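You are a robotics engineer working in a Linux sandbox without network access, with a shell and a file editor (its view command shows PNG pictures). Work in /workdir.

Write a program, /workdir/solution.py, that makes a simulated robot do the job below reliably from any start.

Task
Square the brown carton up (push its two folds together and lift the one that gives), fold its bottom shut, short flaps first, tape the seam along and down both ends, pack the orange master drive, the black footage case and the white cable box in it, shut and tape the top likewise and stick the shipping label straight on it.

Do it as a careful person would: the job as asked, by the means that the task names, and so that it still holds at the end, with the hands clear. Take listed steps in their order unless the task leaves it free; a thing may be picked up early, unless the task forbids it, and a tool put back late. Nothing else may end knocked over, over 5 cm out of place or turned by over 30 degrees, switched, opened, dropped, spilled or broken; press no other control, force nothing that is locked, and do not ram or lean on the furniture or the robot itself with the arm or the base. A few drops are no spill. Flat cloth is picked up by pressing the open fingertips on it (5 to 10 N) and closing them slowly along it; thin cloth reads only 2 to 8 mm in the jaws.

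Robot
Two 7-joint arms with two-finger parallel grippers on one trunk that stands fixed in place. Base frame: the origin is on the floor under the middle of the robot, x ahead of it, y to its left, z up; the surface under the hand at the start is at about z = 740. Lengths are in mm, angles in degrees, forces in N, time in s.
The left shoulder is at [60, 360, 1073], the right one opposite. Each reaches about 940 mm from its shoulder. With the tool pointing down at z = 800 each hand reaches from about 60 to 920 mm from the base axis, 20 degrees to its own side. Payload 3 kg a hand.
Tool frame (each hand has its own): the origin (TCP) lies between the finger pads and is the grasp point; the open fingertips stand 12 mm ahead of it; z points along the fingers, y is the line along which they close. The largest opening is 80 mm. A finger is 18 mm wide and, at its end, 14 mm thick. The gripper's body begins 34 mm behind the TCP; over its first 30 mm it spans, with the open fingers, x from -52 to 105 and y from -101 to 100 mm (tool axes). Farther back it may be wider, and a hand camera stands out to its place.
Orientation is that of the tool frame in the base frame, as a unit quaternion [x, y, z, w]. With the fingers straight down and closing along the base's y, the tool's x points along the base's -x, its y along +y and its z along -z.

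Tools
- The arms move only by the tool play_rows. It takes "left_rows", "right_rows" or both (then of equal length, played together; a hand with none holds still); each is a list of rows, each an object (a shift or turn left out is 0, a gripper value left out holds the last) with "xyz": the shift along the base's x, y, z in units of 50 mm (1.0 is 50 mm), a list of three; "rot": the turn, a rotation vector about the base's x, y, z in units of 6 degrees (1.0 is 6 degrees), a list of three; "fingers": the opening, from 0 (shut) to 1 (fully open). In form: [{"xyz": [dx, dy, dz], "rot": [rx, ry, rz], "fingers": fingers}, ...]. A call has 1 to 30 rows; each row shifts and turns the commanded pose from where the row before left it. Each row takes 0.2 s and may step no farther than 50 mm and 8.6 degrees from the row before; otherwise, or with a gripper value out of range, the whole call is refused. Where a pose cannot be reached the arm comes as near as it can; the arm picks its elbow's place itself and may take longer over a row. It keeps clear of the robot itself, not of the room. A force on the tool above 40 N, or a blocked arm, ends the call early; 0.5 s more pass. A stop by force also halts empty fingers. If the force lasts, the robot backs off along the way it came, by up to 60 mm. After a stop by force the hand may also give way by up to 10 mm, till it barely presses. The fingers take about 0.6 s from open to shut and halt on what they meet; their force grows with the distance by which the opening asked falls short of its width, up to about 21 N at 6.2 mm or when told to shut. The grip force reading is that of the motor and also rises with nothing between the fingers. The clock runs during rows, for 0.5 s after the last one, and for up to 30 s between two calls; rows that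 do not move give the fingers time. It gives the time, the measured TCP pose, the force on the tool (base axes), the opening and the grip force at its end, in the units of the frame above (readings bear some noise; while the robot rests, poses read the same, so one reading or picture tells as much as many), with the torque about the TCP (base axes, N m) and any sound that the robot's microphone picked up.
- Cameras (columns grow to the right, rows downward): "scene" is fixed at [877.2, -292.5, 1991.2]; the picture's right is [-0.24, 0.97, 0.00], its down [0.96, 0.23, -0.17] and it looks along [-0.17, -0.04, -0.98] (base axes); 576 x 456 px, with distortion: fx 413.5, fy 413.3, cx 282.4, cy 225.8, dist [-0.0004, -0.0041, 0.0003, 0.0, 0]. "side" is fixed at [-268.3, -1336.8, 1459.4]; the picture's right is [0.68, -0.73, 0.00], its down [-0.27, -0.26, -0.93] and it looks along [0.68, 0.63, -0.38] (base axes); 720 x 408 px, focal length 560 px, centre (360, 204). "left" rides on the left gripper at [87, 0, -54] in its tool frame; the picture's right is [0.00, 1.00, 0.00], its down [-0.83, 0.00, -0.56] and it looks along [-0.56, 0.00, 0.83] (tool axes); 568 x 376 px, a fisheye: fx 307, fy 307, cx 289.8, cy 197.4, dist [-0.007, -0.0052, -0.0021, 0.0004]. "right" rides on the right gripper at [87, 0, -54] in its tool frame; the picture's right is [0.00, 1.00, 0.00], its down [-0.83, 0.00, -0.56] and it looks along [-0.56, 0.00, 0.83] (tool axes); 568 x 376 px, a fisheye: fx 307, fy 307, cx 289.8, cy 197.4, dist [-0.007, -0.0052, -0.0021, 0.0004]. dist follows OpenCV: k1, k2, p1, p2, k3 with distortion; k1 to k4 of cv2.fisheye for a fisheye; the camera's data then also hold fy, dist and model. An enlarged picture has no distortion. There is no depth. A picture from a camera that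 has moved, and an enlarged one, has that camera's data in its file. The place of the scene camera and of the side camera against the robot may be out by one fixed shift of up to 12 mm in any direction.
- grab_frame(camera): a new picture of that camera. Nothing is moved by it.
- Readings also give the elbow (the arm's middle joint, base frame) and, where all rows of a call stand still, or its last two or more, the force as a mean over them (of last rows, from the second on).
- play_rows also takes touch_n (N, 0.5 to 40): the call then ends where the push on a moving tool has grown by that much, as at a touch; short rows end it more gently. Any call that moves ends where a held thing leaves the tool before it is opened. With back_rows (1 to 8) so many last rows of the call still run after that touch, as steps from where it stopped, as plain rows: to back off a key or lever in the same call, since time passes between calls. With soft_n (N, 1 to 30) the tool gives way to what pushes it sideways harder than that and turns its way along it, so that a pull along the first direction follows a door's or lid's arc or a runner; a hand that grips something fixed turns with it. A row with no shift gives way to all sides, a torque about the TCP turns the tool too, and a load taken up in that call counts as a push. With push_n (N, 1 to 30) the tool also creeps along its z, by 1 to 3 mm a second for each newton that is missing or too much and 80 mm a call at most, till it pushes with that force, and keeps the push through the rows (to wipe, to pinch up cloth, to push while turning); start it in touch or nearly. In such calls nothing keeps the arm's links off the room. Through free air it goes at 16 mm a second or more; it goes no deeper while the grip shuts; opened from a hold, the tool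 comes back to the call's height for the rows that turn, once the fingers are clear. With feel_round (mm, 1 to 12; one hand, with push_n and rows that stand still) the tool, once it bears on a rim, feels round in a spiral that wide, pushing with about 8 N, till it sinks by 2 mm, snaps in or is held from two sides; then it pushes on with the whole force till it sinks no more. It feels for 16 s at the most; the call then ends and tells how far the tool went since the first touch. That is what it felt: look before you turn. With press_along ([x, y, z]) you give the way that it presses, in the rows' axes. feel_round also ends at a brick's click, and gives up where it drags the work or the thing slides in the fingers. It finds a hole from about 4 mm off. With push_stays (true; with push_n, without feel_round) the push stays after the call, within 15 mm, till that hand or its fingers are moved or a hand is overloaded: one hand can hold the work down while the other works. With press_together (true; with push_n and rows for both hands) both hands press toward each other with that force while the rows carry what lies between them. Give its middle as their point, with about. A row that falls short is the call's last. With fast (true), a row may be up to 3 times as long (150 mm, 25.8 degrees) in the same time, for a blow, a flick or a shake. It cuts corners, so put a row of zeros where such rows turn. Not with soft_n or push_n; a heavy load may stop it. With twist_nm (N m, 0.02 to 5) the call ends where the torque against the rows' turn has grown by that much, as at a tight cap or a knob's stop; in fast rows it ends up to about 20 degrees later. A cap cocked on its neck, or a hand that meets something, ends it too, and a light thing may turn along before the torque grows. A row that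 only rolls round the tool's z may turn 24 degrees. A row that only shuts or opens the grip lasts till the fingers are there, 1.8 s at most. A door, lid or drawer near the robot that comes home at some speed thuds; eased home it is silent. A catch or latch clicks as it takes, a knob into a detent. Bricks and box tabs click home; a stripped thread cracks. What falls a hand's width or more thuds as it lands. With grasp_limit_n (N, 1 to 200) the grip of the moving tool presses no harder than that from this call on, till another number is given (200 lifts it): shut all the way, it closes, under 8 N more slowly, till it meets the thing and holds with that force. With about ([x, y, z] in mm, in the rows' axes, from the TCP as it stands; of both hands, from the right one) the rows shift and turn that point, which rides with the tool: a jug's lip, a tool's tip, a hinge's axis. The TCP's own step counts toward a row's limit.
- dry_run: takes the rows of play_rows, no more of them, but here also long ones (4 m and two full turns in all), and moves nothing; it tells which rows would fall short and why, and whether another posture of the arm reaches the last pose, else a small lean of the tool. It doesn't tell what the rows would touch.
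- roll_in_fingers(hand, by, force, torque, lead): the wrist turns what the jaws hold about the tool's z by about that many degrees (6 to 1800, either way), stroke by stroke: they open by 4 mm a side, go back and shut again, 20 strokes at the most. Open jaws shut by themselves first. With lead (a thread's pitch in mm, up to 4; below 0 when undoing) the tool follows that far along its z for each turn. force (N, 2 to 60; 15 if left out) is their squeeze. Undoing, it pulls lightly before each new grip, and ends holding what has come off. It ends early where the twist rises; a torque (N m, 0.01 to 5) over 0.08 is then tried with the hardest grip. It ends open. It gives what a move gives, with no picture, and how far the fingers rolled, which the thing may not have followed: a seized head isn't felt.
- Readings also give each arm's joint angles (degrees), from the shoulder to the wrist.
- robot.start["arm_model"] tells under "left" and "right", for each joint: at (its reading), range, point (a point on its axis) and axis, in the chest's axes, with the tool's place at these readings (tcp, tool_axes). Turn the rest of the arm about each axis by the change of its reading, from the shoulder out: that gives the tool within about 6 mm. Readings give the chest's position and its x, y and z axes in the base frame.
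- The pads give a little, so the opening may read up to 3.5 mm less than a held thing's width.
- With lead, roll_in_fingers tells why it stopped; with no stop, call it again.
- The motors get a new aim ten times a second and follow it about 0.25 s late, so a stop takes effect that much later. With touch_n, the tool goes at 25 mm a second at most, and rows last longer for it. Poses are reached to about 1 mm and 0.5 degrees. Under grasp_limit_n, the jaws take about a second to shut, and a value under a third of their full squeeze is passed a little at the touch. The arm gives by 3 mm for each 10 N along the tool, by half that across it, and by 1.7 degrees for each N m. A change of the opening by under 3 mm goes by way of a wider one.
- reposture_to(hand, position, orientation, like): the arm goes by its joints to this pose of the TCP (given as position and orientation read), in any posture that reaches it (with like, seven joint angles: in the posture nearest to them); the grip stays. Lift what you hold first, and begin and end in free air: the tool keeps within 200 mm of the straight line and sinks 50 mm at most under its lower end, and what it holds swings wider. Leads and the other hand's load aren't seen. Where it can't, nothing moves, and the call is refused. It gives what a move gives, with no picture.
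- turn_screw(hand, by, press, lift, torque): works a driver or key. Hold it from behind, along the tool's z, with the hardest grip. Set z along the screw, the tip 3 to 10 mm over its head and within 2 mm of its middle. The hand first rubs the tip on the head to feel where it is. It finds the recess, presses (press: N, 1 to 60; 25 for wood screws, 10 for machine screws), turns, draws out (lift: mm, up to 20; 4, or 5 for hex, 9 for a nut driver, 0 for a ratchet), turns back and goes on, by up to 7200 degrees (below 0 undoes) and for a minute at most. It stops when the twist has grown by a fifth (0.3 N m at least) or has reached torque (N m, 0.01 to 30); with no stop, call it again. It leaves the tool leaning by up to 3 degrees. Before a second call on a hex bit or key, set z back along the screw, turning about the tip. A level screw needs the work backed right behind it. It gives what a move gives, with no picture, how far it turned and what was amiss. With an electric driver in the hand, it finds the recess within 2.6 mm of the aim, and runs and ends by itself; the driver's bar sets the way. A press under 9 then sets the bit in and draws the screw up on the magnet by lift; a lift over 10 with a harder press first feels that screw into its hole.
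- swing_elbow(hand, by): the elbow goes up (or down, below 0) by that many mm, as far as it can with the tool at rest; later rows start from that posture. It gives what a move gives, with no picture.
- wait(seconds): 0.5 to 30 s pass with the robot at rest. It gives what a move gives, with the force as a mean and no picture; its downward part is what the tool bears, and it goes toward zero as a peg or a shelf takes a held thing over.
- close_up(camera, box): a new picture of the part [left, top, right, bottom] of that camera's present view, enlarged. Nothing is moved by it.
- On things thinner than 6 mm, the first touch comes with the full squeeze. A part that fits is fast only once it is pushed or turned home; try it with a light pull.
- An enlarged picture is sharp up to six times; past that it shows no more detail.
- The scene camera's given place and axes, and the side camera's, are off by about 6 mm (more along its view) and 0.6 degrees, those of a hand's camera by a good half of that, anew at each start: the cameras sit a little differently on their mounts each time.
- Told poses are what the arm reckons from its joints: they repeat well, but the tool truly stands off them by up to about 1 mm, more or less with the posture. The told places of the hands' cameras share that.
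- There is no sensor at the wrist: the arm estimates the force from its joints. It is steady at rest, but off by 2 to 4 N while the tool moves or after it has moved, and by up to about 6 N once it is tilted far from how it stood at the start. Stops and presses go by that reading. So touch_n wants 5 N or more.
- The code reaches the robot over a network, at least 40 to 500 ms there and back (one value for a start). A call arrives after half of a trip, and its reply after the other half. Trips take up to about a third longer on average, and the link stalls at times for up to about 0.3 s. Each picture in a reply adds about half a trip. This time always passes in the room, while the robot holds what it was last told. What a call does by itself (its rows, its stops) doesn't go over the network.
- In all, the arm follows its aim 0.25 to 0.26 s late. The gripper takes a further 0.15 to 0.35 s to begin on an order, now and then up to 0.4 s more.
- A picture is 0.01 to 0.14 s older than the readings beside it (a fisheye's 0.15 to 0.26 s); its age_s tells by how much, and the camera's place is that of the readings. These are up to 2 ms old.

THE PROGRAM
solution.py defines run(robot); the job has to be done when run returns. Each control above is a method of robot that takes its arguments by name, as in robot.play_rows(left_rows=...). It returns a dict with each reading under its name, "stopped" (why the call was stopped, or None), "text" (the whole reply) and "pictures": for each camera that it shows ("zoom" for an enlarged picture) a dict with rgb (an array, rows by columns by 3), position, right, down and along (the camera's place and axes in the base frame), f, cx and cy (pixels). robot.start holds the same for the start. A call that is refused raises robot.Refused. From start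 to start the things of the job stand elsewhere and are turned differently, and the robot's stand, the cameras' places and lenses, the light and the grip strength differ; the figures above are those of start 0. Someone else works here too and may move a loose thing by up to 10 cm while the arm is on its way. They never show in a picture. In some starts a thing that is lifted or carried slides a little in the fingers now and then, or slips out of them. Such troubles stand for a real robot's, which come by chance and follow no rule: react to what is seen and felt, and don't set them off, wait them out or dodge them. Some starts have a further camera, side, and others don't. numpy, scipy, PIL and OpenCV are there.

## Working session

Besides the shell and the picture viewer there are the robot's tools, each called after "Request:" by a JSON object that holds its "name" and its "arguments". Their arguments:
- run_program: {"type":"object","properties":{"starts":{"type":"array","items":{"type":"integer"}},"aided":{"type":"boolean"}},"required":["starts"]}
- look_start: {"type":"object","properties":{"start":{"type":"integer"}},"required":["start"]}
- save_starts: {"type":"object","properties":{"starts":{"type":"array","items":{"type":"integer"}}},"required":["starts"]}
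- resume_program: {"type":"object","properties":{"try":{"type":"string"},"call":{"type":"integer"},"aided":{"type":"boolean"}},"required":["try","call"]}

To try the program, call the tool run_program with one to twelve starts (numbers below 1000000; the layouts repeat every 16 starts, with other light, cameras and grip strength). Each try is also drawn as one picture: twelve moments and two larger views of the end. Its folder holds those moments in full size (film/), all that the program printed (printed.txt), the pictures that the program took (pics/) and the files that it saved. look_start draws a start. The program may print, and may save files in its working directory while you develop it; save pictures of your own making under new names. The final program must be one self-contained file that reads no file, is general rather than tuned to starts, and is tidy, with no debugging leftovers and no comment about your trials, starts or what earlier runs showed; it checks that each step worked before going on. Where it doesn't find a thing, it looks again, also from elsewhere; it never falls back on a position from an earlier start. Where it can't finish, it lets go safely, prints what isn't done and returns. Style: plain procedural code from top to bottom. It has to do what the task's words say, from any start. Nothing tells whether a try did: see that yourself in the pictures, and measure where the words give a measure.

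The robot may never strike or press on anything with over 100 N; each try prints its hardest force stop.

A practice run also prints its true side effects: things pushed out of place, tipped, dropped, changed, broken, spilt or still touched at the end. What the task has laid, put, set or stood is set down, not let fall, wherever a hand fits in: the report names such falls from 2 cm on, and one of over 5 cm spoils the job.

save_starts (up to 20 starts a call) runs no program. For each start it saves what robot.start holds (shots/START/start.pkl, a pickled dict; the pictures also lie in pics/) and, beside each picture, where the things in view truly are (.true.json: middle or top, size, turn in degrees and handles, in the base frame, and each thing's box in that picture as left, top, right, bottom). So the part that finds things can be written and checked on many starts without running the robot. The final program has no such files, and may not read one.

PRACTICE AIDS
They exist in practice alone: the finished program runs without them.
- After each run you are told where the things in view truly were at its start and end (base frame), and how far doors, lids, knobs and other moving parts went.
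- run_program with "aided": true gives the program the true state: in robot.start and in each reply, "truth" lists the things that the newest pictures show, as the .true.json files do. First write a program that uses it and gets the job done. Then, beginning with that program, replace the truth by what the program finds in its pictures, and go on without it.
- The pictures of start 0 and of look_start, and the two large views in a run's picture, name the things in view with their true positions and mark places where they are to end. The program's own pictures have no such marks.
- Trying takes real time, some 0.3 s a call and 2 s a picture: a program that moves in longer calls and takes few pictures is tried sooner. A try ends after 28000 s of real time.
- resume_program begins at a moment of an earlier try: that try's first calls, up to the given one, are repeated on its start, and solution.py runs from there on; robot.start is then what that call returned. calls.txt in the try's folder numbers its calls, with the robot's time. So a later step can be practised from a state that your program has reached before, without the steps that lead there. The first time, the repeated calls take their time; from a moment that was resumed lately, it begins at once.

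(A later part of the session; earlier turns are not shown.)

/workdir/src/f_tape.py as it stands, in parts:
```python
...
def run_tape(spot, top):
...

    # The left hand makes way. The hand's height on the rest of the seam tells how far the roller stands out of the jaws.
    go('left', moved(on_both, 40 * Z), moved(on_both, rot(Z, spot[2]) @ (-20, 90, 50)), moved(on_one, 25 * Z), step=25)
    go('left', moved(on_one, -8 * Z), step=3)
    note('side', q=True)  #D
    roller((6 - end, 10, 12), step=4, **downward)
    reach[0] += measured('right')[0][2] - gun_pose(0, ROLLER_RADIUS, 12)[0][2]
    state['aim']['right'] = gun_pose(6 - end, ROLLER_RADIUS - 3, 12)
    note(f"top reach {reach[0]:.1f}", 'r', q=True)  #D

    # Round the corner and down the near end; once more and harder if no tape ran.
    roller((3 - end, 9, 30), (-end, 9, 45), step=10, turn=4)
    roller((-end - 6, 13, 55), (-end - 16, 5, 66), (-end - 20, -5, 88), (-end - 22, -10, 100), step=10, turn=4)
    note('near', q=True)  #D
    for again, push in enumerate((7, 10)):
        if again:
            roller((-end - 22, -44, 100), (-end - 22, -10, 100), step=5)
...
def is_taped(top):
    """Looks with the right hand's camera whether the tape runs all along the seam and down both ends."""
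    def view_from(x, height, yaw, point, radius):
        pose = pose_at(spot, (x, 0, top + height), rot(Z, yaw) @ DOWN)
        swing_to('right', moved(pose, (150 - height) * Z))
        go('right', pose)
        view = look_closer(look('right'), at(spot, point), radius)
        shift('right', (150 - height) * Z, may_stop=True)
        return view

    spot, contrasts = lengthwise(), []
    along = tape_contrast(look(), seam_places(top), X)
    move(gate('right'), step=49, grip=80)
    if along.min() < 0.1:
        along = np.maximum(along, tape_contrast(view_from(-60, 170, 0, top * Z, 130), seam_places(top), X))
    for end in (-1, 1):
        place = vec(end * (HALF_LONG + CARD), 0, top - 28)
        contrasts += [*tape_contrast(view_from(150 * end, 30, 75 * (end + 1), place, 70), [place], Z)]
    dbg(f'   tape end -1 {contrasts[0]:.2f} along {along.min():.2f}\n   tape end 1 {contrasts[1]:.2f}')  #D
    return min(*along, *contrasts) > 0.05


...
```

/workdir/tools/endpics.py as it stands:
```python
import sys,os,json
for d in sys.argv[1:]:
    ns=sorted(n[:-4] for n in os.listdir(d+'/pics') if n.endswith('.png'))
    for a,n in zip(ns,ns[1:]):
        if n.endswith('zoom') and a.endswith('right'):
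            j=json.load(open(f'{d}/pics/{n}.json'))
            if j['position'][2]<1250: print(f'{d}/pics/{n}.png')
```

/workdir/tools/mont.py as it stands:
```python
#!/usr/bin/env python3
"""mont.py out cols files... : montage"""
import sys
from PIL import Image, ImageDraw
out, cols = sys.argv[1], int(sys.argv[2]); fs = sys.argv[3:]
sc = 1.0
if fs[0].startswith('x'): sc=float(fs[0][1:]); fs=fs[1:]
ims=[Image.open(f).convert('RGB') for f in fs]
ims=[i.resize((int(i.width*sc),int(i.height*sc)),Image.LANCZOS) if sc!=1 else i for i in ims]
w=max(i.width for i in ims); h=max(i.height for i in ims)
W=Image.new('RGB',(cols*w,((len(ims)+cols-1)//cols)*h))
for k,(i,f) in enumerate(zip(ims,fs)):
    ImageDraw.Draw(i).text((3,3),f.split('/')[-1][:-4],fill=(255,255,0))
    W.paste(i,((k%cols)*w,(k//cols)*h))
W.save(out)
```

Request:
{"name": "run_program", "arguments": {"starts": [181,182,183,184,185,186,187,188,189,190,191,192], "aided": true}}

```text
start 181: the program ran to its end; ended at 992 s after 468 calls; force stops 0; side effects: none; picture: runs/082_start181/film.png
truly, at the start (base frame, mm): brown carton middle [530.0, -135.0, 746.0], turned -90.0 degrees; orange master drive middle [577.0, 264.0, 755.0], turned 50.0 degrees; brown carton inside top [485.0, -135.0, 832.0], turned -90.0 degrees; black footage case middle [445.0, 135.0, 756.0], turned -93.0 degrees; white cable box middle [432.0, 239.0, 760.0], turned -86.0 degrees; shipping label middle [635.0, 90.0, 819.0], turned -90.0 degrees; brown carton left wall middle [530.0, -100.0, 753.0], turned to 2.0 degrees (shut 90.0, open 0.0); green packing mat middle [545.0, -220.0, 742.0], turned -90.0 degrees; brown carton left top flap middle [620.0, -100.0, 753.0], turned to 0.0 degrees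 (shut 90.0, open 0.0); brown carton left bottom flap middle [440.0, -100.0, 753.0], turned to 0.0 degrees (shut 90.0, open 0.0); brown carton front top flap middle [624.0, -135.0, 746.0], turned to 0.0 degrees (shut 90.0, open 0.0); brown carton front bottom flap middle [436.0, -135.0, 746.0], turned to 0.0 degrees (shut 90.0, open 0.0); label feeder middle [661.0, 90.0, 781.0], turned -90.0 degrees; brown carton back wall middle [530.0, -305.0, 756.0], turned to 178.0 degrees (shut 90.0, open 0.0); brown carton back top flap middle [624.0, -305.0, 756.0], turned to 0.0 degrees (shut 90.0, open 0.0); brown carton back bottom flap middle [436.0, -305.0, 756.0], turned to 0.0 degrees (shut 90.0, open 0.0)
truly, at the end (base frame, mm): brown carton middle [593.0, -367.0, 796.0], turned 180.0 degrees; orange master drive middle [590.0, -294.0, 758.0], turned 0.0 degrees; brown carton inside top [593.0, -280.0, 752.0], turned 180.0 degrees; black footage case middle [591.0, -293.0, 781.0], turned -180.0 degrees; white cable box middle [590.0, -294.0, 809.0], turned -180.0 degrees; shipping label middle [592.0, -235.0, 849.0], turned -90.0 degrees
truly, parts that move: brown carton left wall turns from 90 (shut) to 0 (open) degrees: 2 at the start, 2 to 132.5 on the way, 87.8 at the end; brown carton left top flap turns from 90 (shut) to 0 (open) degrees: 0 at the start, 0 to 163.2 on the way, 92.1 at the end; brown carton left bottom flap turns from 90 (shut) to 0 (open) degrees: 0 at the start, 0 to 161.5 on the way, 89.7 at the end; brown carton front top flap turns from 90 (shut) to 0 (open) degrees: 0 at the start, -0.6 to 90.4 on the way, 90.2 at the end; brown carton front bottom flap turns from 90 (shut) to 0 (open) degrees: 0 at the start, -0.4 to 90.3 on the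 way, 90 at the end; brown carton back wall turns from 90 (shut) to 0 (open) degrees: 178 at the start, 47.5 to 178 on the way, 92.2 at the end; brown carton back top flap turns from 90 (shut) to 0 (open) degrees: 0 at the start, 0 to 90.3 on the way, 90.1 at the end; brown carton back bottom flap turns from 90 (shut) to 0 (open) degrees: 0 at the start, 0 to 90.3 on the way, 90 at the end
Done: the carton is packed, taped and labelled.

start 182: the program ran to its end; ended at 1239 s after 522 calls; force stops 0; side effects: none; picture: runs/082_start182/film.png
truly, at the start (base frame, mm): brown carton middle [622.0, -134.0, 746.0], turned -91.0 degrees; orange master drive middle [555.0, 31.0, 755.0], turned 92.0 degrees; brown carton inside top [577.0, -134.0, 832.0], turned -91.0 degrees; black footage case middle [681.0, 229.0, 756.0], turned 10.0 degrees; white cable box middle [571.0, 170.0, 760.0], turned 35.0 degrees; shipping label middle [730.0, 89.0, 819.0], turned -91.0 degrees; label feeder middle [756.0, 89.0, 781.0], turned -91.0 degrees; brown carton back bottom flap middle [526.0, -303.0, 756.0], turned to 0.0 degrees (shut 90.0, open 0.0); brown carton front bottom flap middle [528.0, -133.0, 746.0], turned to 0.0 degrees (shut 90.0, open 0.0); brown carton back wall middle [620.0, -304.0, 756.0], turned to 178.0 degrees (shut 90.0, open 0.0); brown carton left bottom flap middle [532.0, -98.0, 753.0], turned to 0.0 degrees (shut 90.0, open 0.0); green packing mat middle [636.0, -220.0, 742.0], turned -91.0 degrees; brown carton right bottom flap middle [529.0, -338.0, 749.0], turned to -0.0 degrees (shut 90.0, open 0.0); brown carton left wall middle [622.0, -99.0, 753.0], turned to 2.0 degrees (shut 90.0, open 0.0); brown carton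 right wall middle [619.0, -340.0, 749.0], turned to 2.0 degrees (shut 90.0, open 0.0); brown carton back top flap middle [713.0, -306.0, 756.0], turned to 0.0 degrees (shut 90.0, open 0.0)
truly, at the end (base frame, mm): brown carton middle [615.0, -352.0, 796.0], turned -165.0 degrees; white cable box middle [596.0, -281.0, 809.0], turned 14.0 degrees; shipping label middle [580.0, -228.0, 849.0], turned -75.0 degrees
truly, parts that move: brown carton back bottom flap turns from 90 (shut) to 0 (open) degrees: 0 at the start, 0 to 90.4 on the way, 90 at the end; brown carton front bottom flap turns from 90 (shut) to 0 (open) degrees: 0 at the start, -0.1 to 90.4 on the way, 90 at the end; brown carton back wall turns from 90 (shut) to 0 (open) degrees: 178 at the start, 45.8 to 178 on the way, 92.2 at the end; brown carton left bottom flap turns from 90 (shut) to 0 (open) degrees: 0 at the start, 0 to 162.7 on the way, 89.7 at the end; brown carton right bottom flap turns from 90 (shut) to 0 (open) degrees: -0 at the start, -0 to 163.5 on the way, 89.7 at the end; brown carton left wall turns from 90 (shut) to 0 (open) degrees: 2 at the start, 2 to 134.2 on the way, 87.8 at the end; brown carton right wall turns from 90 (shut) to 0 (open) degrees: 2 at the start, 2 to 134.2 on the way, 87.8 at the end; brown carton back top flap turns from 90 (shut) to 0 (open) degrees: 0 at the start, 0 to 90.3 on the way, 90.1 at the end
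An attempt to pack the orange master drive failed: stopped in row 7 (left hand): the held thing left the tool; the commanded pose is now the measured one
An attempt to pack the orange master drive failed: the orange master drive is not in the hand
Done: the carton is packed, taped and labelled.

start 183: the program ran to its end; ended at 1239 s after 501 calls; force stops 0; side effects: none; picture: runs/082_start183/film.png
truly, at the start (base frame, mm): brown carton middle [530.0, -235.0, 746.0], turned -90.0 degrees; orange master drive middle [450.0, -50.0, 755.0], turned -88.0 degrees; brown carton inside top [485.0, -235.0, 832.0], turned -90.0 degrees; black footage case middle [477.0, 217.0, 752.0], turned -116.0 degrees; white cable box middle [441.0, 42.0, 760.0], turned -112.0 degrees; shipping label middle [635.0, -10.0, 819.0], turned -90.0 degrees; brown carton back wall middle [530.0, -405.0, 756.0], turned to 178.0 degrees (shut 90.0, open 0.0); brown carton right wall middle [530.0, -440.0, 749.0], turned to 2.0 degrees (shut 90.0, open 0.0); brown carton back top flap middle [624.0, -405.0, 756.0], turned to 0.0 degrees (shut 90.0, open 0.0); brown carton back bottom flap middle [436.0, -405.0, 756.0], turned to 0.0 degrees (shut 90.0, open 0.0); brown carton right top flap middle [620.0, -440.0, 749.0], turned to -0.0 degrees (shut 90.0, open 0.0); brown carton right bottom flap middle [440.0, -440.0, 749.0], turned to -0.0 degrees (shut 90.0, open 0.0); green packing mat middle [545.0, -320.0, 742.0], turned -90.0 degrees; brown carton front top flap middle [624.0, -235.0, 746.0], turned to 0.0 degrees (shut 90.0, open 0.0); brown carton left wall middle [530.0, -200.0, 753.0], turned to 2.0 degrees (shut 90.0, open 0.0); brown carton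 front bottom flap middle [436.0, -235.0, 746.0], turned to 0.0 degrees (shut 90.0, open 0.0)
truly, at the end (base frame, mm): brown carton middle [593.0, -382.0, 796.0], turned 180.0 degrees; orange master drive middle [592.0, -308.0, 758.0], turned 179.0 degrees; brown carton inside top [593.0, -295.0, 752.0], turned 180.0 degrees; black footage case middle [591.0, -308.0, 781.0], turned 180.0 degrees; white cable box middle [591.0, -308.0, 809.0], turned 180.0 degrees; shipping label middle [592.0, -252.0, 849.0], turned -90.0 degrees
truly, parts that move: brown carton back wall turns from 90 (shut) to 0 (open) degrees: 178 at the start, 47.6 to 178 on the way, 92.2 at the end; brown carton right wall turns from 90 (shut) to 0 (open) degrees: 2 at the start, 2 to 132.4 on the way, 87.8 at the end; brown carton back top flap turns from 90 (shut) to 0 (open) degrees: 0 at the start, 0 to 90.3 on the way, 90.1 at the end; brown carton back bottom flap turns from 90 (shut) to 0 (open) degrees: 0 at the start, 0 to 90.3 on the way, 90 at the end; brown carton right top flap turns from 90 (shut) to 0 (open) degrees: -0 at the start, -0 to 161.6 on the way, 92.4 at the end; brown carton right bottom flap turns from 90 (shut) to 0 (open) degrees: -0 at the start, -0 to 162.7 on the way, 89.7 at the end; brown carton front top flap turns from 90 (shut) to 0 (open) degrees: 0 at the start, -0.5 to 90.4 on the way, 90.1 at the end; brown carton left wall turns from 90 (shut) to 0 (open) degrees: 2 at the start, 2 to 132.4 on the way, 87.8 at the end
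Done: the carton is packed, taped and labelled.

start 184: the program ran to its end; ended at 1089 s after 464 calls; force stops 0; side effects: none; picture: runs/082_start184/film.png
truly, at the start (base frame, mm): brown carton middle [580.0, -85.0, 746.0], turned -90.0 degrees; orange master drive middle [551.0, 86.0, 755.0], turned -73.0 degrees; brown carton inside top [535.0, -85.0, 832.0], turned -90.0 degrees; black footage case middle [429.0, 150.0, 756.0], turned 177.0 degrees; white cable box middle [518.0, 364.0, 758.0], turned -146.0 degrees; shipping label middle [685.0, 140.0, 819.0], turned -90.0 degrees; brown carton back top flap middle [674.0, -255.0, 756.0], turned to 0.0 degrees (shut 90.0, open 0.0); brown carton back wall middle [580.0, -255.0, 756.0], turned to 178.0 degrees (shut 90.0, open 0.0); brown carton right wall middle [580.0, -290.0, 749.0], turned to 2.0 degrees (shut 90.0, open 0.0); green packing mat middle [595.0, -170.0, 742.0], turned -90.0 degrees; brown carton front top flap middle [674.0, -85.0, 746.0], turned to 0.0 degrees (shut 90.0, open 0.0); brown carton back bottom flap middle [486.0, -255.0, 756.0], turned to 0.0 degrees (shut 90.0, open 0.0); brown carton left top flap middle [670.0, -50.0, 753.0], turned to 0.0 degrees (shut 90.0, open 0.0); brown carton right bottom flap middle [490.0, -290.0, 749.0], turned to -0.0 degrees (shut 90.0, open 0.0); brown carton left wall middle [580.0, -50.0, 753.0], turned to 2.0 degrees (shut 90.0, open 0.0); label feeder middle [711.0, 140.0, 781.0], turned -90.0 degrees
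truly, at the end (base frame, mm): brown carton middle [596.0, -363.0, 796.0], turned -158.0 degrees; orange master drive middle [567.0, -295.0, 758.0], turned -159.0 degrees; brown carton inside top [564.0, -283.0, 752.0], turned -158.0 degrees; black footage case middle [567.0, -294.0, 781.0], turned -158.0 degrees; white cable box middle [565.0, -294.0, 809.0], turned -158.0 degrees; shipping label middle [546.0, -244.0, 849.0], turned -70.0 degrees
truly, parts that move: brown carton back top flap turns from 90 (shut) to 0 (open) degrees: 0 at the start, 0 to 90.3 on the way, 90.2 at the end; brown carton back wall turns from 90 (shut) to 0 (open) degrees: 178 at the start, 47.4 to 178 on the way, 92.2 at the end; brown carton right wall turns from 90 (shut) to 0 (open) degrees: 2 at the start, 2 to 132.6 on the way, 87.8 at the end; brown carton front top flap turns from 90 (shut) to 0 (open) degrees: 0 at the start, -0.5 to 90.4 on the way, 90.2 at the end; brown carton back bottom flap turns from 90 (shut) to 0 (open) degrees: 0 at the start, 0 to 90.3 on the way, 90 at the end; brown carton left top flap turns from 90 (shut) to 0 (open) degrees: 0 at the start, 0 to 162.2 on the way, 92.2 at the end; brown carton right bottom flap turns from 90 (shut) to 0 (open) degrees: -0 at the start, -0 to 162.5 on the way, 89.7 at the end; brown carton left wall turns from 90 (shut) to 0 (open) degrees: 2 at the start, 2 to 132.6 on the way, 87.8 at the end
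Done: the carton is packed, taped and labelled.

start 185: the program ran to its end; ended at 1339 s after 625 calls; force stops 0; side effects: none; picture: runs/082_start185/film.png
truly, at the start (base frame, mm): brown carton middle [610.0, -265.0, 746.0], turned -51.0 degrees; orange master drive middle [420.0, -108.0, 755.0], turned 125.0 degrees; brown carton inside top [575.0, -294.0, 832.0], turned -51.0 degrees; black footage case middle [624.0, 120.0, 756.0], turned 117.0 degrees; white cable box middle [403.0, 155.0, 760.0], turned -160.0 degrees; shipping label middle [635.0, -10.0, 819.0], turned -90.0 degrees; brown carton left bottom flap middle [518.0, -295.0, 753.0], turned to 0.0 degrees (shut 90.0, open 0.0); brown carton front bottom flap middle [537.0, -325.0, 746.0], turned to 0.0 degrees (shut 90.0, open 0.0); green packing mat middle [545.0, -320.0, 742.0], turned -90.0 degrees; brown carton left wall middle [588.0, -238.0, 753.0], turned to 2.0 degrees (shut 90.0, open 0.0); label feeder middle [661.0, -10.0, 781.0], turned -90.0 degrees; brown carton left top flap middle [657.0, -181.0, 753.0], turned to 0.0 degrees (shut 90.0, open 0.0); brown carton front top flap middle [682.0, -206.0, 746.0], turned to 0.0 degrees (shut 90.0, open 0.0); brown carton back bottom flap middle [645.0, -456.0, 756.0], turned to 0.0 degrees (shut 90.0, open 0.0); brown carton back wall middle [717.0, -397.0, 756.0], turned to 178.0 degrees (shut 90.0, open 0.0); brown carton right bottom flap middle [670.0, -481.0, 749.0], turned to -0.0 degrees (shut 90.0, open 0.0)
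truly, at the end (base frame, mm): brown carton middle [593.0, -382.0, 796.0], turned 180.0 degrees; orange master drive middle [592.0, -308.0, 758.0], turned -180.0 degrees; brown carton inside top [593.0, -295.0, 752.0], turned 180.0 degrees; white cable box middle [592.0, -309.0, 809.0], turned 180.0 degrees; shipping label middle [591.0, -252.0, 849.0], turned -90.0 degrees
truly, parts that move: brown carton left bottom flap turns from 90 (shut) to 0 (open) degrees: 0 at the start, 0 to 160.6 on the way, 89.7 at the end; brown carton front bottom flap turns from 90 (shut) to 0 (open) degrees: 0 at the start, -0.3 to 90.3 on the way, 90 at the end; brown carton left wall turns from 90 (shut) to 0 (open) degrees: 2 at the start, 2 to 132.8 on the way, 87.8 at the end; brown carton left top flap turns from 90 (shut) to 0 (open) degrees: 0 at the start, 0 to 161.3 on the way, 90.3 at the end; brown carton front top flap turns from 90 (shut) to 0 (open) degrees: 0 at the start, -0.6 to 90.4 on the way, 90.1 at the end; brown carton back bottom flap turns from 90 (shut) to 0 (open) degrees: 0 at the start, 0 to 90.3 on the way, 90 at the end; brown carton back wall turns from 90 (shut) to 0 (open) degrees: 178 at the start, 47.2 to 178 on the way, 92.2 at the end; brown carton right bottom flap turns from 90 (shut) to 0 (open) degrees: -0 at the start, -0.1 to 162 on the way, 89.7 at the end
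An attempt to square the carton up failed: stopped in row 7 (left hand): the force on the tool changed by as much as was asked; the commanded pose now lies on the row's line, as far along as the tool got
An attempt to tape the top failed: stopped in row 9 (right hand): the held thing left the tool; the commanded pose is now the measured one
Done: the carton is packed, taped and labelled.

start 186: the program ran to its end; ended at 1010 s after 490 calls; force stops 0; side effects: none; picture: runs/082_start186/film.png
truly, at the start (base frame, mm): brown carton middle [573.0, -72.0, 746.0], turned -90.0 degrees; orange master drive middle [648.0, 309.0, 755.0], turned -77.0 degrees; brown carton inside top [529.0, -72.0, 832.0], turned -90.0 degrees; black footage case middle [522.0, 104.0, 756.0], turned -113.0 degrees; white cable box middle [448.0, 305.0, 760.0], turned -24.0 degrees; shipping label middle [680.0, 152.0, 819.0], turned -90.0 degrees; brown carton back bottom flap middle [478.0, -241.0, 756.0], turned to 0.0 degrees (shut 90.0, open 0.0); brown carton back wall middle [572.0, -242.0, 756.0], turned to 178.0 degrees (shut 90.0, open 0.0); brown carton right bottom flap middle [482.0, -276.0, 749.0], turned to -0.0 degrees (shut 90.0, open 0.0); green packing mat middle [588.0, -157.0, 742.0], turned -90.0 degrees; brown carton right wall middle [572.0, -277.0, 749.0], turned to 2.0 degrees (shut 90.0, open 0.0); brown carton front bottom flap middle [479.0, -71.0, 746.0], turned to 0.0 degrees (shut 90.0, open 0.0); brown carton left bottom flap middle [483.0, -36.0, 753.0], turned to 0.0 degrees (shut 90.0, open 0.0); brown carton left wall middle [573.0, -37.0, 753.0], turned to 2.0 degrees (shut 90.0, open 0.0); brown carton back top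 flap middle [666.0, -242.0, 756.0], turned to 0.0 degrees (shut 90.0, open 0.0); brown carton right top flap middle [662.0, -278.0, 749.0], turned to -0.0 degrees (shut 90.0, open 0.0)
truly, at the end (base frame, mm): brown carton middle [586.0, -369.0, 796.0], turned -158.0 degrees; orange master drive middle [559.0, -300.0, 758.0], turned -159.0 degrees; brown carton inside top [554.0, -288.0, 752.0], turned -158.0 degrees; black footage case middle [559.0, -298.0, 781.0], turned -159.0 degrees; white cable box middle [559.0, -299.0, 809.0], turned 21.0 degrees; shipping label middle [536.0, -251.0, 849.0], turned -68.0 degrees
truly, parts that move: brown carton back bottom flap turns from 90 (shut) to 0 (open) degrees: 0 at the start, -0.3 to 90.3 on the way, 90 at the end; brown carton back wall turns from 90 (shut) to 0 (open) degrees: 178 at the start, 47.5 to 178 on the way, 92.2 at the end; brown carton right bottom flap turns from 90 (shut) to 0 (open) degrees: -0 at the start, -0 to 164 on the way, 89.7 at the end; brown carton right wall turns from 90 (shut) to 0 (open) degrees: 2 at the start, 2 to 132.5 on the way, 87.8 at the end; brown carton front bottom flap turns from 90 (shut) to 0 (open) degrees: 0 at the start, -0.4 to 90.3 on the way, 90 at the end; brown carton left bottom flap turns from 90 (shut) to 0 (open) degrees: 0 at the start, 0 to 162.8 on the way, 89.7 at the end; brown carton left wall turns from 90 (shut) to 0 (open) degrees: 2 at the start, 2 to 132.5 on the way, 87.8 at the end; brown carton back top flap turns from 90 (shut) to 0 (open) degrees: 0 at the start, 0 to 90.3 on the way, 90.1 at the end
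Done: the carton is packed, taped and labelled.

start 187: the program ran to its end; ended at 1226 s after 582 calls; force stops 0; side effects: none; picture: runs/082_start187/film.png
truly, at the start (base frame, mm): brown carton middle [530.0, -219.0, 746.0], turned -90.0 degrees; orange master drive middle [420.0, 216.0, 751.0], turned -93.0 degrees; brown carton inside top [486.0, -219.0, 832.0], turned -90.0 degrees; black footage case middle [410.0, 25.0, 756.0], turned 140.0 degrees; white cable box middle [531.0, 87.0, 760.0], turned 120.0 degrees; shipping label middle [636.0, 5.0, 819.0], turned -90.0 degrees; label feeder middle [662.0, 5.0, 781.0], turned -90.0 degrees; brown carton left wall middle [531.0, -184.0, 753.0], turned to 2.0 degrees (shut 90.0, open 0.0); brown carton left bottom flap middle [441.0, -184.0, 753.0], turned to 0.0 degrees (shut 90.0, open 0.0); brown carton front bottom flap middle [437.0, -219.0, 746.0], turned to 0.0 degrees (shut 90.0, open 0.0); green packing mat middle [545.0, -304.0, 742.0], turned -90.0 degrees; brown carton back wall middle [530.0, -389.0, 756.0], turned to 178.0 degrees (shut 90.0, open 0.0); brown carton back bottom flap middle [436.0, -389.0, 756.0], turned to 0.0 degrees (shut 90.0, open 0.0); brown carton left top flap middle [620.0, -185.0, 753.0], turned to 0.0 degrees (shut 90.0, open 0.0); brown carton front top flap middle [624.0, -220.0, 746.0], turned to 0.0 degrees (shut 90.0, open 0.0); brown carton right wall middle [530.0, -424.0, 749.0], turned to 2.0 degrees (shut 90.0, open 0.0)
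truly, at the end (base frame, mm): brown carton middle [595.0, -367.0, 796.0], turned 180.0 degrees; orange master drive middle [592.0, -292.0, 758.0], turned 179.0 degrees; brown carton inside top [595.0, -280.0, 752.0], turned 180.0 degrees; white cable box middle [592.0, -292.0, 809.0], turned 179.0 degrees; shipping label middle [593.0, -237.0, 849.0], turned -90.0 degrees
truly, parts that move: brown carton left wall turns from 90 (shut) to 0 (open) degrees: 2 at the start, 2 to 132.6 on the way, 87.8 at the end; brown carton left bottom flap turns from 90 (shut) to 0 (open) degrees: 0 at the start, 0 to 165 on the way, 89.7 at the end; brown carton front bottom flap turns from 90 (shut) to 0 (open) degrees: 0 at the start, -0.2 to 90.3 on the way, 90 at the end; brown carton back wall turns from 90 (shut) to 0 (open) degrees: 178 at the start, 47.4 to 178 on the way, 92.2 at the end; brown carton back bottom flap turns from 90 (shut) to 0 (open) degrees: 0 at the start, 0 to 90.3 on the way, 90 at the end; brown carton left top flap turns from 90 (shut) to 0 (open) degrees: 0 at the start, 0 to 164.5 on the way, 90.9 at the end; brown carton front top flap turns from 90 (shut) to 0 (open) degrees: 0 at the start, -0.4 to 90.4 on the way, 90.1 at the end; brown carton right wall turns from 90 (shut) to 0 (open) degrees: 2 at the start, 2 to 132.6 on the way, 87.8 at the end
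An attempt to tape the bottom failed: stopped in row 13 (right hand): the held thing left the tool; the commanded pose is now the measured one
An attempt to pack the orange master drive failed: the orange master drive is not where it was found
An attempt to pack the orange master drive failed: stopped in row 7 (left hand): the held thing left the tool; the commanded pose is now the measured one
An attempt to tape the top failed: stopped in row 8 (right hand): the held thing left the tool; the commanded pose is now the measured one
Done: the carton is packed, taped and labelled.

start 188: the program ran to its end; ended at 1090 s after 478 calls; force stops 0; side effects: none; picture: runs/082_start188/film.png
truly, at the start (base frame, mm): brown carton middle [524.0, -184.0, 746.0], turned -89.0 degrees; orange master drive middle [402.0, 207.0, 755.0], turned 103.0 degrees; brown carton inside top [479.0, -184.0, 832.0], turned -89.0 degrees; black footage case middle [546.0, 73.0, 756.0], turned -176.0 degrees; white cable box middle [525.0, 248.0, 758.0], turned -147.0 degrees; shipping label middle [627.0, 42.0, 819.0], turned -89.0 degrees; brown carton back wall middle [526.0, -354.0, 756.0], turned to 178.0 degrees (shut 90.0, open 0.0); brown carton back top flap middle [620.0, -353.0, 756.0], turned to 0.0 degrees (shut 90.0, open 0.0); green packing mat middle [540.0, -269.0, 742.0], turned -89.0 degrees; brown carton right wall middle [526.0, -389.0, 749.0], turned to 2.0 degrees (shut 90.0, open 0.0); brown carton right top flap middle [616.0, -388.0, 749.0], turned to -0.0 degrees (shut 90.0, open 0.0); brown carton back bottom flap middle [432.0, -355.0, 756.0], turned to 0.0 degrees (shut 90.0, open 0.0); brown carton front top flap middle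 [618.0, -183.0, 746.0], turned to 0.0 degrees (shut 90.0, open 0.0); brown carton left wall middle [524.0, -149.0, 753.0], turned to 2.0 degrees (shut 90.0, open 0.0); brown carton left top flap middle [614.0, -148.0, 753.0], turned to 0.0 degrees (shut 90.0, open 0.0); brown carton right bottom flap middle [436.0, -390.0, 749.0], turned to -0.0 degrees (shut 90.0, open 0.0)
truly, at the end (base frame, mm): brown carton middle [592.0, -366.0, 796.0], turned 180.0 degrees; orange master drive middle [590.0, -292.0, 758.0], turned 0.0 degrees; brown carton inside top [592.0, -280.0, 752.0], turned 180.0 degrees; black footage case middle [590.0, -293.0, 781.0], turned 180.0 degrees; white cable box middle [590.0, -292.0, 809.0], turned -180.0 degrees; shipping label middle [592.0, -239.0, 849.0], turned -90.0 degrees
truly, parts that move: brown carton back wall turns from 90 (shut) to 0 (open) degrees: 178 at the start, 47.1 to 178 on the way, 92.2 at the end; brown carton back top flap turns from 90 (shut) to 0 (open) degrees: 0 at the start, 0 to 90.3 on the way, 90.1 at the end; brown carton right wall turns from 90 (shut) to 0 (open) degrees: 2 at the start, 2 to 132.9 on the way, 87.8 at the end; brown carton right top flap turns from 90 (shut) to 0 (open) degrees: -0 at the start, -0 to 161.2 on the way, 90.9 at the end; brown carton back bottom flap turns from 90 (shut) to 0 (open) degrees: 0 at the start, 0 to 90.3 on the way, 90 at the end; brown carton front top flap turns from 90 (shut) to 0 (open) degrees: 0 at the start, -0.5 to 90.3 on the way, 90.1 at the end; brown carton left wall turns from 90 (shut) to 0 (open) degrees: 2 at the start, 2 to 132.9 on the way, 87.8 at the end; brown carton left top flap turns from 90 (shut) to 0 (open) degrees: 0 at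 the start, 0 to 161.7 on the way, 90.7 at the end
Done: the carton is packed, taped and labelled.

start 189: the program ran to its end; ended at 1113 s after 523 calls; force stops 0; side effects: none; picture: runs/082_start189/film.png
truly, at the start (base frame, mm): brown carton middle [507.0, -236.0, 746.0], turned -9.0 degrees; orange master drive middle [400.0, 0.0, 755.0], turned -88.0 degrees; brown carton inside top [500.0, -280.0, 832.0], turned -9.0 degrees; black footage case middle [496.0, 297.0, 752.0], turned -4.0 degrees; white cable box middle [540.0, 184.0, 760.0], turned -118.0 degrees; shipping label middle [585.0, 40.0, 819.0], turned -90.0 degrees; brown carton front bottom flap middle [492.0, -329.0, 746.0], turned to 0.0 degrees (shut 90.0, open 0.0); brown carton back bottom flap middle [660.0, -355.0, 756.0], turned to 0.0 degrees (shut 90.0, open 0.0); brown carton left bottom flap middle [458.0, -319.0, 753.0], turned to 0.0 degrees (shut 90.0, open 0.0); green packing mat middle [495.0, -270.0, 742.0], turned -90.0 degrees; label feeder middle [611.0, 40.0, 781.0], turned -90.0 degrees; brown carton right bottom flap middle [695.0, -356.0, 749.0], turned to -0.0 degrees (shut 90.0, open 0.0); brown carton back wall middle [674.0, -262.0, 756.0], turned to 178.0 degrees (shut 90.0, open 0.0); brown carton left wall middle [472.0, -230.0, 753.0], turned to 2.0 degrees (shut 90.0, open 0.0); red tape gun middle [504.0, -616.0, 773.0], turned 10.0 degrees; brown carton front top flap middle [521.0, -143.0, 746.0], turned to 0.0 degrees (shut 90.0, open 0.0)
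truly, at the end (base frame, mm): brown carton middle [554.0, -367.0, 796.0], turned 180.0 degrees; orange master drive middle [553.0, -293.0, 758.0], turned -180.0 degrees; black footage case middle [554.0, -293.0, 781.0], turned 0.0 degrees; white cable box middle [553.0, -294.0, 809.0], turned 180.0 degrees; shipping label middle [555.0, -238.0, 849.0], turned -90.0 degrees
truly, parts that move: brown carton front bottom flap turns from 90 (shut) to 0 (open) degrees: 0 at the start, -0.1 to 90.3 on the way, 90 at the end; brown carton back bottom flap turns from 90 (shut) to 0 (open) degrees: 0 at the start, 0 to 90.3 on the way, 90 at the end; brown carton left bottom flap turns from 90 (shut) to 0 (open) degrees: 0 at the start, 0 to 162.3 on the way, 89.7 at the end; brown carton right bottom flap turns from 90 (shut) to 0 (open) degrees: -0 at the start, -0.1 to 162.4 on the way, 89.7 at the end; brown carton back wall turns from 90 (shut) to 0 (open) degrees: 178 at the start, 47.2 to 178 on the way, 92.2 at the end; brown carton left wall turns from 90 (shut) to 0 (open) degrees: 2 at the start, 2 to 132.8 on the way, 87.8 at the end; brown carton front top flap turns from 90 (shut) to 0 (open) degrees: 0 at the start, -0.5 to 90.3 on the way, 90.1 at the end; brown carton left top flap turns from 90 (shut) to 0 (open) degrees: 0 at the start, 0 to 163 on the way, 89.9 at the end
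An attempt to tape the bottom failed: stopped in row 8 (right hand): the held thing left the tool; the commanded pose is now the measured one
Done: the carton is packed, taped and labelled.

start 190: the program ran to its end; ended at 1155 s after 520 calls; force stops 0; side effects: none; picture: runs/082_start190/film.png
truly, at the start (base frame, mm): brown carton middle [523.0, -182.0, 746.0], turned -91.0 degrees; orange master drive middle [607.0, 163.0, 755.0], turned -114.0 degrees; brown carton inside top [478.0, -182.0, 832.0], turned -91.0 degrees; black footage case middle [418.0, 64.0, 756.0], turned -26.0 degrees; white cable box middle [459.0, 221.0, 760.0], turned -166.0 degrees; shipping label middle [631.0, 41.0, 819.0], turned -91.0 degrees; brown carton back top flap middle [614.0, -353.0, 756.0], turned to 0.0 degrees (shut 90.0, open 0.0); brown carton front top flap middle [617.0, -183.0, 746.0], turned to 0.0 degrees (shut 90.0, open 0.0); brown carton left top flap middle [613.0, -148.0, 753.0], turned to 0.0 degrees (shut 90.0, open 0.0); green packing mat middle [537.0, -267.0, 742.0], turned -91.0 degrees; brown carton right top flap middle [610.0, -388.0, 749.0], turned to -0.0 degrees (shut 90.0, open 0.0); brown carton back wall middle [520.0, -352.0, 756.0], turned to 178.0 degrees (shut 90.0, open 0.0); brown carton left wall middle [523.0, -147.0, 753.0], turned to 2.0 degrees (shut 90.0, open 0.0); brown carton right wall middle [520.0, -387.0, 749.0], turned to 2.0 degrees (shut 90.0, open 0.0); brown carton back bottom flap middle [427.0, -351.0, 756.0], turned to 0.0 degrees (shut 90.0, open 0.0); label feeder middle [657.0, 41.0, 781.0], turned -91.0 degrees
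truly, at the end (base frame, mm): brown carton middle [592.0, -366.0, 796.0], turned 180.0 degrees; orange master drive middle [590.0, -292.0, 758.0], turned -179.0 degrees; white cable box middle [589.0, -296.0, 809.0], turned 180.0 degrees; shipping label middle [590.0, -236.0, 849.0], turned -90.0 degrees
truly, parts that move: brown carton back top flap turns from 90 (shut) to 0 (open) degrees: 0 at the start, 0 to 90.3 on the way, 90.1 at the end; brown carton front top flap turns from 90 (shut) to 0 (open) degrees: 0 at the start, -0.3 to 90.4 on the way, 90.2 at the end; brown carton left top flap turns from 90 (shut) to 0 (open) degrees: 0 at the start, 0 to 160.7 on the way, 92.9 at the end; brown carton right top flap turns from 90 (shut) to 0 (open) degrees: -0 at the start, -0 to 161.2 on the way, 93.2 at the end; brown carton back wall turns from 90 (shut) to 0 (open) degrees: 178 at the start, 46.8 to 178 on the way, 92.2 at the end; brown carton left wall turns from 90 (shut) to 0 (open) degrees: 2 at the start, 2 to 133.2 on the way, 87.8 at the end; brown carton right wall turns from 90 (shut) to 0 (open) degrees: 2 at the start, 2 to 133.2 on the way, 87.8 at the end; brown carton back bottom flap turns from 90 (shut) to 0 (open) degrees: 0 at the start, 0 to 90.3 on the way, 89.9 at the end
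An attempt to tape the top failed: the right hand has lost its load
Done: the carton is packed, taped and labelled.

start 191: the program ran to its end; ended at 1159 s after 470 calls; force stops 0; side effects: none; picture: runs/082_start191/film.png
truly, at the start (base frame, mm): brown carton middle [580.0, -135.0, 746.0], turned -90.0 degrees; orange master drive middle [473.0, 257.0, 755.0], turned 100.0 degrees; brown carton inside top [535.0, -135.0, 832.0], turned -90.0 degrees; black footage case middle [466.0, 38.0, 756.0], turned -88.0 degrees; white cable box middle [635.0, 266.0, 760.0], turned -126.0 degrees; shipping label middle [685.0, 90.0, 819.0], turned -90.0 degrees; green packing mat middle [595.0, -220.0, 742.0], turned -90.0 degrees; brown carton front top flap middle [674.0, -135.0, 746.0], turned to 0.0 degrees (shut 90.0, open 0.0); brown carton back wall middle [580.0, -305.0, 756.0], turned to 178.0 degrees (shut 90.0, open 0.0); brown carton back top flap middle [674.0, -305.0, 756.0], turned to 0.0 degrees (shut 90.0, open 0.0); brown carton left top flap middle [670.0, -100.0, 753.0], turned to 0.0 degrees (shut 90.0, open 0.0); brown carton left wall middle [580.0, -100.0, 753.0], turned to 2.0 degrees (shut 90.0, open 0.0); brown carton right top flap middle [670.0, -340.0, 749.0], turned to -0.0 degrees (shut 90.0, open 0.0); brown carton right wall middle [580.0, -340.0, 749.0], turned to 2.0 degrees (shut 90.0, open 0.0); brown carton front bottom flap middle [486.0, -135.0, 746.0], turned to 0.0 degrees (shut 90.0, open 0.0); brown carton left bottom flap middle [490.0, -100.0, 753.0], turned to 0.0 degrees (shut 90.0, open 0.0)
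truly, at the end (base frame, mm): brown carton middle [591.0, -363.0, 796.0], turned -159.0 degrees; brown carton inside top [560.0, -283.0, 752.0], turned -159.0 degrees; white cable box middle [565.0, -296.0, 809.0], turned -159.0 degrees; shipping label middle [543.0, -244.0, 849.0], turned -68.0 degrees
truly, parts that move: brown carton front top flap turns from 90 (shut) to 0 (open) degrees: 0 at the start, -0.4 to 90.4 on the way, 90.2 at the end; brown carton back wall turns from 90 (shut) to 0 (open) degrees: 178 at the start, 47.7 to 178 on the way, 92.2 at the end; brown carton back top flap turns from 90 (shut) to 0 (open) degrees: 0 at the start, 0 to 90.4 on the way, 90.1 at the end; brown carton left top flap turns from 90 (shut) to 0 (open) degrees: 0 at the start, 0 to 162.2 on the way, 93.5 at the end; brown carton left wall turns from 90 (shut) to 0 (open) degrees: 2 at the start, 2 to 132.3 on the way, 87.8 at the end; brown carton right top flap turns from 90 (shut) to 0 (open) degrees: -0 at the start, -0 to 163.4 on the way, 93.5 at the end; brown carton right wall turns from 90 (shut) to 0 (open) degrees: 2 at the start, 2 to 132.3 on the way, 87.8 at the end; brown carton front bottom flap turns from 90 (shut) to 0 (open) degrees: 0 at the start, -0.1 to 90.4 on the way, 90 at the end
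An attempt to tape the top failed: stopped in row 8 (right hand): the held thing left the tool; the commanded pose is now the measured one
Done: the carton is packed, taped and labelled.

start 192: the program ran to its end; ended at 1084 s after 489 calls; force stops 0; side effects: none; picture: runs/082_start192/film.png
truly, at the start (base frame, mm): brown carton middle [622.0, -117.0, 746.0], turned -90.0 degrees; orange master drive middle [541.0, 68.0, 755.0], turned -88.0 degrees; brown carton inside top [577.0, -117.0, 832.0], turned -90.0 degrees; black footage case middle [659.0, 233.0, 756.0], turned -94.0 degrees; white cable box middle [515.0, 262.0, 760.0], turned 151.0 degrees; shipping label middle [726.0, 108.0, 819.0], turned -90.0 degrees; brown carton back bottom flap middle [528.0, -287.0, 756.0], turned to 0.0 degrees (shut 90.0, open 0.0); brown carton back wall middle [622.0, -287.0, 756.0], turned to 178.0 degrees (shut 90.0, open 0.0); brown carton right bottom flap middle [532.0, -322.0, 749.0], turned to -0.0 degrees (shut 90.0, open 0.0); brown carton front bottom flap middle [528.0, -117.0, 746.0], turned to 0.0 degrees (shut 90.0, open 0.0); label feeder middle [752.0, 108.0, 781.0], turned -90.0 degrees; green packing mat middle [637.0, -202.0, 742.0], turned -90.0 degrees; brown carton left bottom flap middle [532.0, -82.0, 753.0], turned to 0.0 degrees (shut 90.0, open 0.0); brown carton right wall middle [622.0, -322.0, 749.0], turned to 2.0 degrees (shut 90.0, open 0.0); brown carton left wall middle [622.0, -82.0, 753.0], turned to 2.0 degrees (shut 90.0, open 0.0); brown carton back top flap middle [716.0, -287.0, 756.0], turned to 0.0 degrees (shut 90.0, open 0.0)
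truly, at the end (base frame, mm): brown carton middle [616.0, -352.0, 796.0], turned -165.0 degrees; brown carton inside top [593.0, -269.0, 752.0], turned -165.0 degrees; black footage case middle [593.0, -280.0, 781.0], turned -165.0 degrees; white cable box middle [595.0, -282.0, 809.0], turned -165.0 degrees; shipping label middle [581.0, -227.0, 849.0], turned -75.0 degrees
truly, parts that move: brown carton back bottom flap turns from 90 (shut) to 0 (open) degrees: 0 at the start, 0 to 90.4 on the way, 90 at the end; brown carton back wall turns from 90 (shut) to 0 (open) degrees: 178 at the start, 47.9 to 178 on the way, 92.2 at the end; brown carton right bottom flap turns from 90 (shut) to 0 (open) degrees: -0 at the start, -0 to 162.9 on the way, 89.7 at the end; brown carton front bottom flap turns from 90 (shut) to 0 (open) degrees: 0 at the start, -0.2 to 90.4 on the way, 90 at the end; brown carton left bottom flap turns from 90 (shut) to 0 (open) degrees: 0 at the start, 0 to 161.9 on the way, 89.7 at the end; brown carton right wall turns from 90 (shut) to 0 (open) degrees: 2 at the start, 2 to 132.2 on the way, 87.8 at the end; brown carton left wall turns from 90 (shut) to 0 (open) degrees: 2 at the start, 2 to 132.1 on the way, 87.8 at the end; brown carton back top flap turns from 90 (shut) to 0 (open) degrees: 0 at the start, 0 to 90.3 on the way, 90.1 at the end
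An attempt to pack the black footage case failed: stopped in row 7 (left hand): the held thing left the tool; the commanded pose is now the measured one
Done: the carton is packed, taped and labelled.
```

```bash
cd /workdir && for s in $(seq 181 192); do f=runs/082_start$s/log.txt; echo "$s $(grep '\] mid\|top reach' $f | sed -E 's/^\[[0-9]+\] //; s/\|r [-0-9,]+ (d[-0-9,]+ )?(e[0-9.]+ )?//; s/ q[-0-9,]+//; s/ [bflr][bt][0-9]+//g; s/ rw[0-9]+//; s/top reach//; s/mid//' | tr '\n' ';')"; echo "     $(grep 'tape end' $f | sed 's/tape end//; s/  */ /g' | tr '\n' ' ')"; done; grep -h "RETRY" runs/082_*/log.txt | cut -c1-250
```

```text
181  F5,4,10 o23 rip6; 169.0 F3,4,10 o22 rip11; F5,2,9 o23 rip7; 167.8 F4,2,10 o23 rip11;
      -1 0.33 along 0.43  1 0.32  -1 0.42 along 0.66  1 0.65 
182  F1,2,10 o22 rip6; 168.9 F1,0,12 o22 rip10; F0,2,10 o22 rip7; 168.6 F1,2,9 o22 rip12;
      -1 0.53 along 0.32  1 0.28  -1 0.54 along 0.35  1 0.61 
183  F2,1,10 o22 rip7; 169.0 F2,2,8 o22 rip11; F2,0,12 o23 rip7; 167.6 F2,1,7 o22 rip12;
      -1 0.46 along 0.47  1 0.37  -1 0.54 along 0.24  1 0.60 
184  F4,0,9 o23 rip5; 168.8 F5,2,12 o23 rip11; F2,2,11 o24 rip6; 167.8 F2,1,8 o24 rip10;
      -1 0.51 along 0.33  1 0.26  -1 0.42 along 0.24  1 0.59 
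185  F2,6,10 o24 rip6; 168.5 F0,4,8 o24 rip11; F2,4,9 o24 rip5; 167.5 F0,4,9 o24 rip10;
      -1 0.40 along 0.45  1 0.33  -1 0.42 along 0.16  1 0.63 
186  F2,-2,10 o23 rip5; 168.9 F2,0,9 o22 rip10; F2,-3,11 o24 rip6; 167.7 F1,-1,14 o24 rip11;
      -1 0.53 along 0.31  1 0.25  -1 0.52 along 0.34  1 0.61 
187  F-1,-2,8 o23 rip7; 169.2 F-2,-2,12 o22 rip13; F-2,-2,9 o23 rip8; 167.6 F-1,-3,11 o22 rip13;
      -1 0.44 along 0.49  1 0.35  -1 0.46 along 0.63  1 0.64 
188  F2,3,9 o24 rip5; 169.4 F1,2,10 o24 rip10; F3,2,10 o24 rip6; 168.2 F1,2,11 o24 rip11;
      -1 0.45 along 0.51  1 0.36  -1 0.52 along 0.34  1 0.63 
189  F1,0,10 o24 rip5; 168.9 F2,1,12 o23 rip10; F2,2,10 o24 rip6; 168.1 F2,1,11 o23 rip10;
      -1 0.34 along 0.19  1 0.39  -1 0.34 along 0.10  1 0.67 
190  F3,-0,10 o23 rip5; 168.4 F2,2,13 o23 rip10; F0,1,7 o23 rip6; 167.9 F2,4,9 o23 rip11;
      -1 0.50 along 0.45  1 0.35  -1 0.48 along 0.65  1 0.66 
191  F-4,1,8 o22 rip6; 169.0 F-3,2,10 o22 rip12; F-1,1,11 o22 rip6; 167.9 F-2,2,10 o22 rip12;
      -1 0.51 along 0.26  1 0.27  -1 0.46 along 0.19  1 0.65 
192  F2,1,10 o22 rip6; 169.1 F1,1,10 o22 rip11; F3,1,10 o22 rip7; 167.7 F1,2,12 o22 rip12;
      -1 0.50 along 0.18  1 0.34  -1 0.54 along 0.14  1 0.63 
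RETRY [229] Unfinished('stopped in row 7 (left hand): the held thing left the tool; the commanded pose is now the measured one') require:120 < move:193 < go:201 < carry_item:1451 < move_item_aside:1511 < pack_item:1580 < succeeds:1723
RETRY [249] Unfinished('the orange master drive is not in the hand') require:120 < grasp:280 < carry_item:1449 < move_item_aside:1511 < pack_item:1580 < succeeds:1723
RETRY [88] Unfinished("stopped in row 7 (left hand): the force on the tool changed by as much as was asked; the commanded pose now lies on the row's line, as far along as the tool got") require:120 < move:193 < open_carton:920 < square_up:960 < succe
RETRY [492] Unfinished('stopped in row 9 (right hand): the held thing left the tool; the commanded pose is now the measured one') require:120 < move:193 < go:201 < take_gun:1283 < run_tape:1307 < tape_seam:1402 < succeeds:1723
RETRY [127] Unfinished('stopped in row 13 (right hand): the held thing left the tool; the commanded pose is now the measured one') require:120 < move:193 < go:201 < take_gun:1283 < run_tape:1307 < tape_seam:1402 < succeeds:1723
RETRY [251] Unfinished('the orange master drive is not where it was found') check_item:1428 < hover:1436 < carry_item:1447 < pack_item:1585 < succeeds:1723
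RETRY [279] Unfinished('stopped in row 7 (left hand): the held thing left the tool; the commanded pose is now the measured one') require:120 < move:193 < go:201 < carry_item:1451 < pack_item:1585 < succeeds:1723
RETRY [475] Unfinished('stopped in row 8 (right hand): the held thing left the tool; the commanded pose is now the measured one') require:120 < move:193 < go:201 < put_back:298 < run_tape:1367 < tape_seam:1402 < succeeds:1723
RETRY [164] Unfinished('stopped in row 8 (right hand): the held thing left the tool; the commanded pose is now the measured one') require:120 < move:193 < go:201 < take_gun:1283 < run_tape:1307 < tape_seam:1402 < succeeds:1723
RETRY [395] Unfinished('the right hand has lost its load') require:120 < put_back:297 < run_tape:1367 < tape_seam:1402 < succeeds:1723
RETRY [355] Unfinished('stopped in row 8 (right hand): the held thing left the tool; the commanded pose is now the measured one') require:120 < move:193 < go:201 < take_gun:1283 < run_tape:1307 < tape_seam:1402 < succeeds:1723
RETRY [264] Unfinished('stopped in row 7 (left hand): the held thing left the tool; the commanded pose is now the measured one') require:120 < move:193 < go:201 < carry_item:1451 < pack_item:1585 < succeeds:1723
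```

```bash
cd /workdir && sed -n '/^\[38[5-9]\]/,/== 11/p' runs/082_start190/log.txt | cut -c1-200 | head -40; sed -n '/^\[8[3-7]\]/,/\[9[0-5]\]/p' runs/082_start185/log.txt | cut -c1-220 | head; python3 tools/mont.py /workdir/pics/m.png 4 x0.5 $(for s in 185 189 190 192; do python3 tools/endpics.py runs/082_start$s | tr ' ' '\n' | tail -4; done)
```

```text
[385] near |l 476,-244,864 d1,0,7 F-1,1,14 o76 q27,45,29,100,-36,16,8 |r 214,-440,844 d2,-3,-1 F-1,1,-3 o22 q-62,31,10,144,15,95,-93 bb90 bt90 ft90 lb90 lt93 rt94 rip13
[386] down 7 33  |r 218,-438,843 d6,-1,0 F-6,-3,-4 o22 bb90 bt90 ft90 lb90 lt93 rt94 
[387] down 7 33 rip, rip |r 219,-438,810 d7,-1,0 F-8,-2,-3 o22 bb90 bt90 ft90 lb90 lt93 rt94 rip2
   [387-388] SHIFTED orange master drive by 3,-2,-1 to 510,-328,758 yaw -157.0 tilt 0
[389] cut 45 wall -15.7 |r 293,-404,948 e1.0 F-3,-2,-6 o22 bb90 bt90 ft90 lb90 lt93 rt94 
   [390] extra {'heard': 'snap'}
[390] cut 38 wall -15.7 |r 310,-397,958 e0.8 F-4,-1,-5 o23 bb90 bt90 ft90 lb90 lt93 rt94 
rips 0 snaps 1
   [393-394] SHIFTED red tape gun by -44,-16,-223 to 502,-556,793 yaw -150.0 tilt 90
   [394] FLIP left q-80,24,115,141,-16,28,-22 at 476,37,1053
   [394] extra {'heard': 'thud'}
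   [394] STOP stopped in row 7 (right hand): the held thing left the tool; the commanded pose is now the measured one
RETRY [395] Unfinished('the right hand has lost its load') require:120 < put_back:297 < run_tape:1367 < tape_seam:1402 < succeeds:1723
[395] then |l 476,38,1053 F1,-1,0 o76 q-80,24,115,141,-16,28,-22 |r 522,-636,1049 F-1,2,1 q-34,-0,3,123,-0,58,-40 bt90 fb90 ft90 lt93 rt94 rw88 
[405] carton 503.8,-313.0,22.3,-1.8 c0.31,0.27 yaw -158.0 or:-1,-14,758/1 bl:-2,-14,781/1 wh:-3,-17,809/1 
[406] gun -90/21:538,-537,210 c0.36 -90/-50:515,-545,216 c0.25 90/7:568,-518,211 c0.19 
fetch (-90, 21) 67,-11,0 z-0.4,-0.3,-0.9 turn -11 7
   [410-411] SHIFTED red tape gun by 2,-3,0 to 504,-559,793 yaw -150.0 tilt 90
[411] grasp |r 486,-567,831 F-2,-1,1 o54 bb90 bt90 fb90 ft90 lb90 lt93 rb90 rt94 rw88 
   [414] FLIP right q71,-67,-114,127,-31,24,-169 at 553,-652,843
[415] set |r 553,-652,824 F-1,0,-3 o54 q72,-68,-116,126,-32,23,-170 bt90 fb90 ft90 lb90 lt93 rb90 rt94 rw88 
   [415-416] SHIFTED red tape gun by -14,-4,-13 to 528,-619,793 yaw -29.0 tilt 41
   [416-417] SHIFTED red tape gun by -5,-7,-20 to 523,-626,773 yaw -35.0 tilt 0
[423] carton 503.8,-313.0,22.3,-1.8 c0.31,0.27 yaw -158.0 or:-1,-14,758/1 bl:-2,-14,781/1 wh:-3,-17,809/1 
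[424] gun 0/0:485,-618,-35 c0.30 90/7:484,-619,-35 c0.23 -90/21:480,-615,-36 c0.22 
fetch (0, 0) 0,0,0 z0.0,0.0,-1.0 turn 47 14
[429] grasp |r 484,-617,768 F-2,-1,1 o22 bb90 bt90 fb90 ft90 lb90 lt93 rb90 rt94 rw88 
[433] set |r 511,-637,768 F-2,1,-3 o22 q-31,30,-1,130,1,20,-42 bb90 fb90 ft90 lb90 lt93 rb90 rt94 rw88 
[440] carton 503.8,-313.0,22.3,-1.8 c0.31,0.27 yaw -158.0 or:-1,-14,758/1 bl:-2,-14,781/1 wh:-3,-17,809/1 
[441] gun 0/0:513,-638,10 c0.31 -90/21:507,-636,10 c0.23 -90/3:507,-635,9 c0.18 
   tape end -1 0.48 along 0.65
   tape end 1 0.66
== 11 stick the label on [call 457] t=1020.5 real=1662
```

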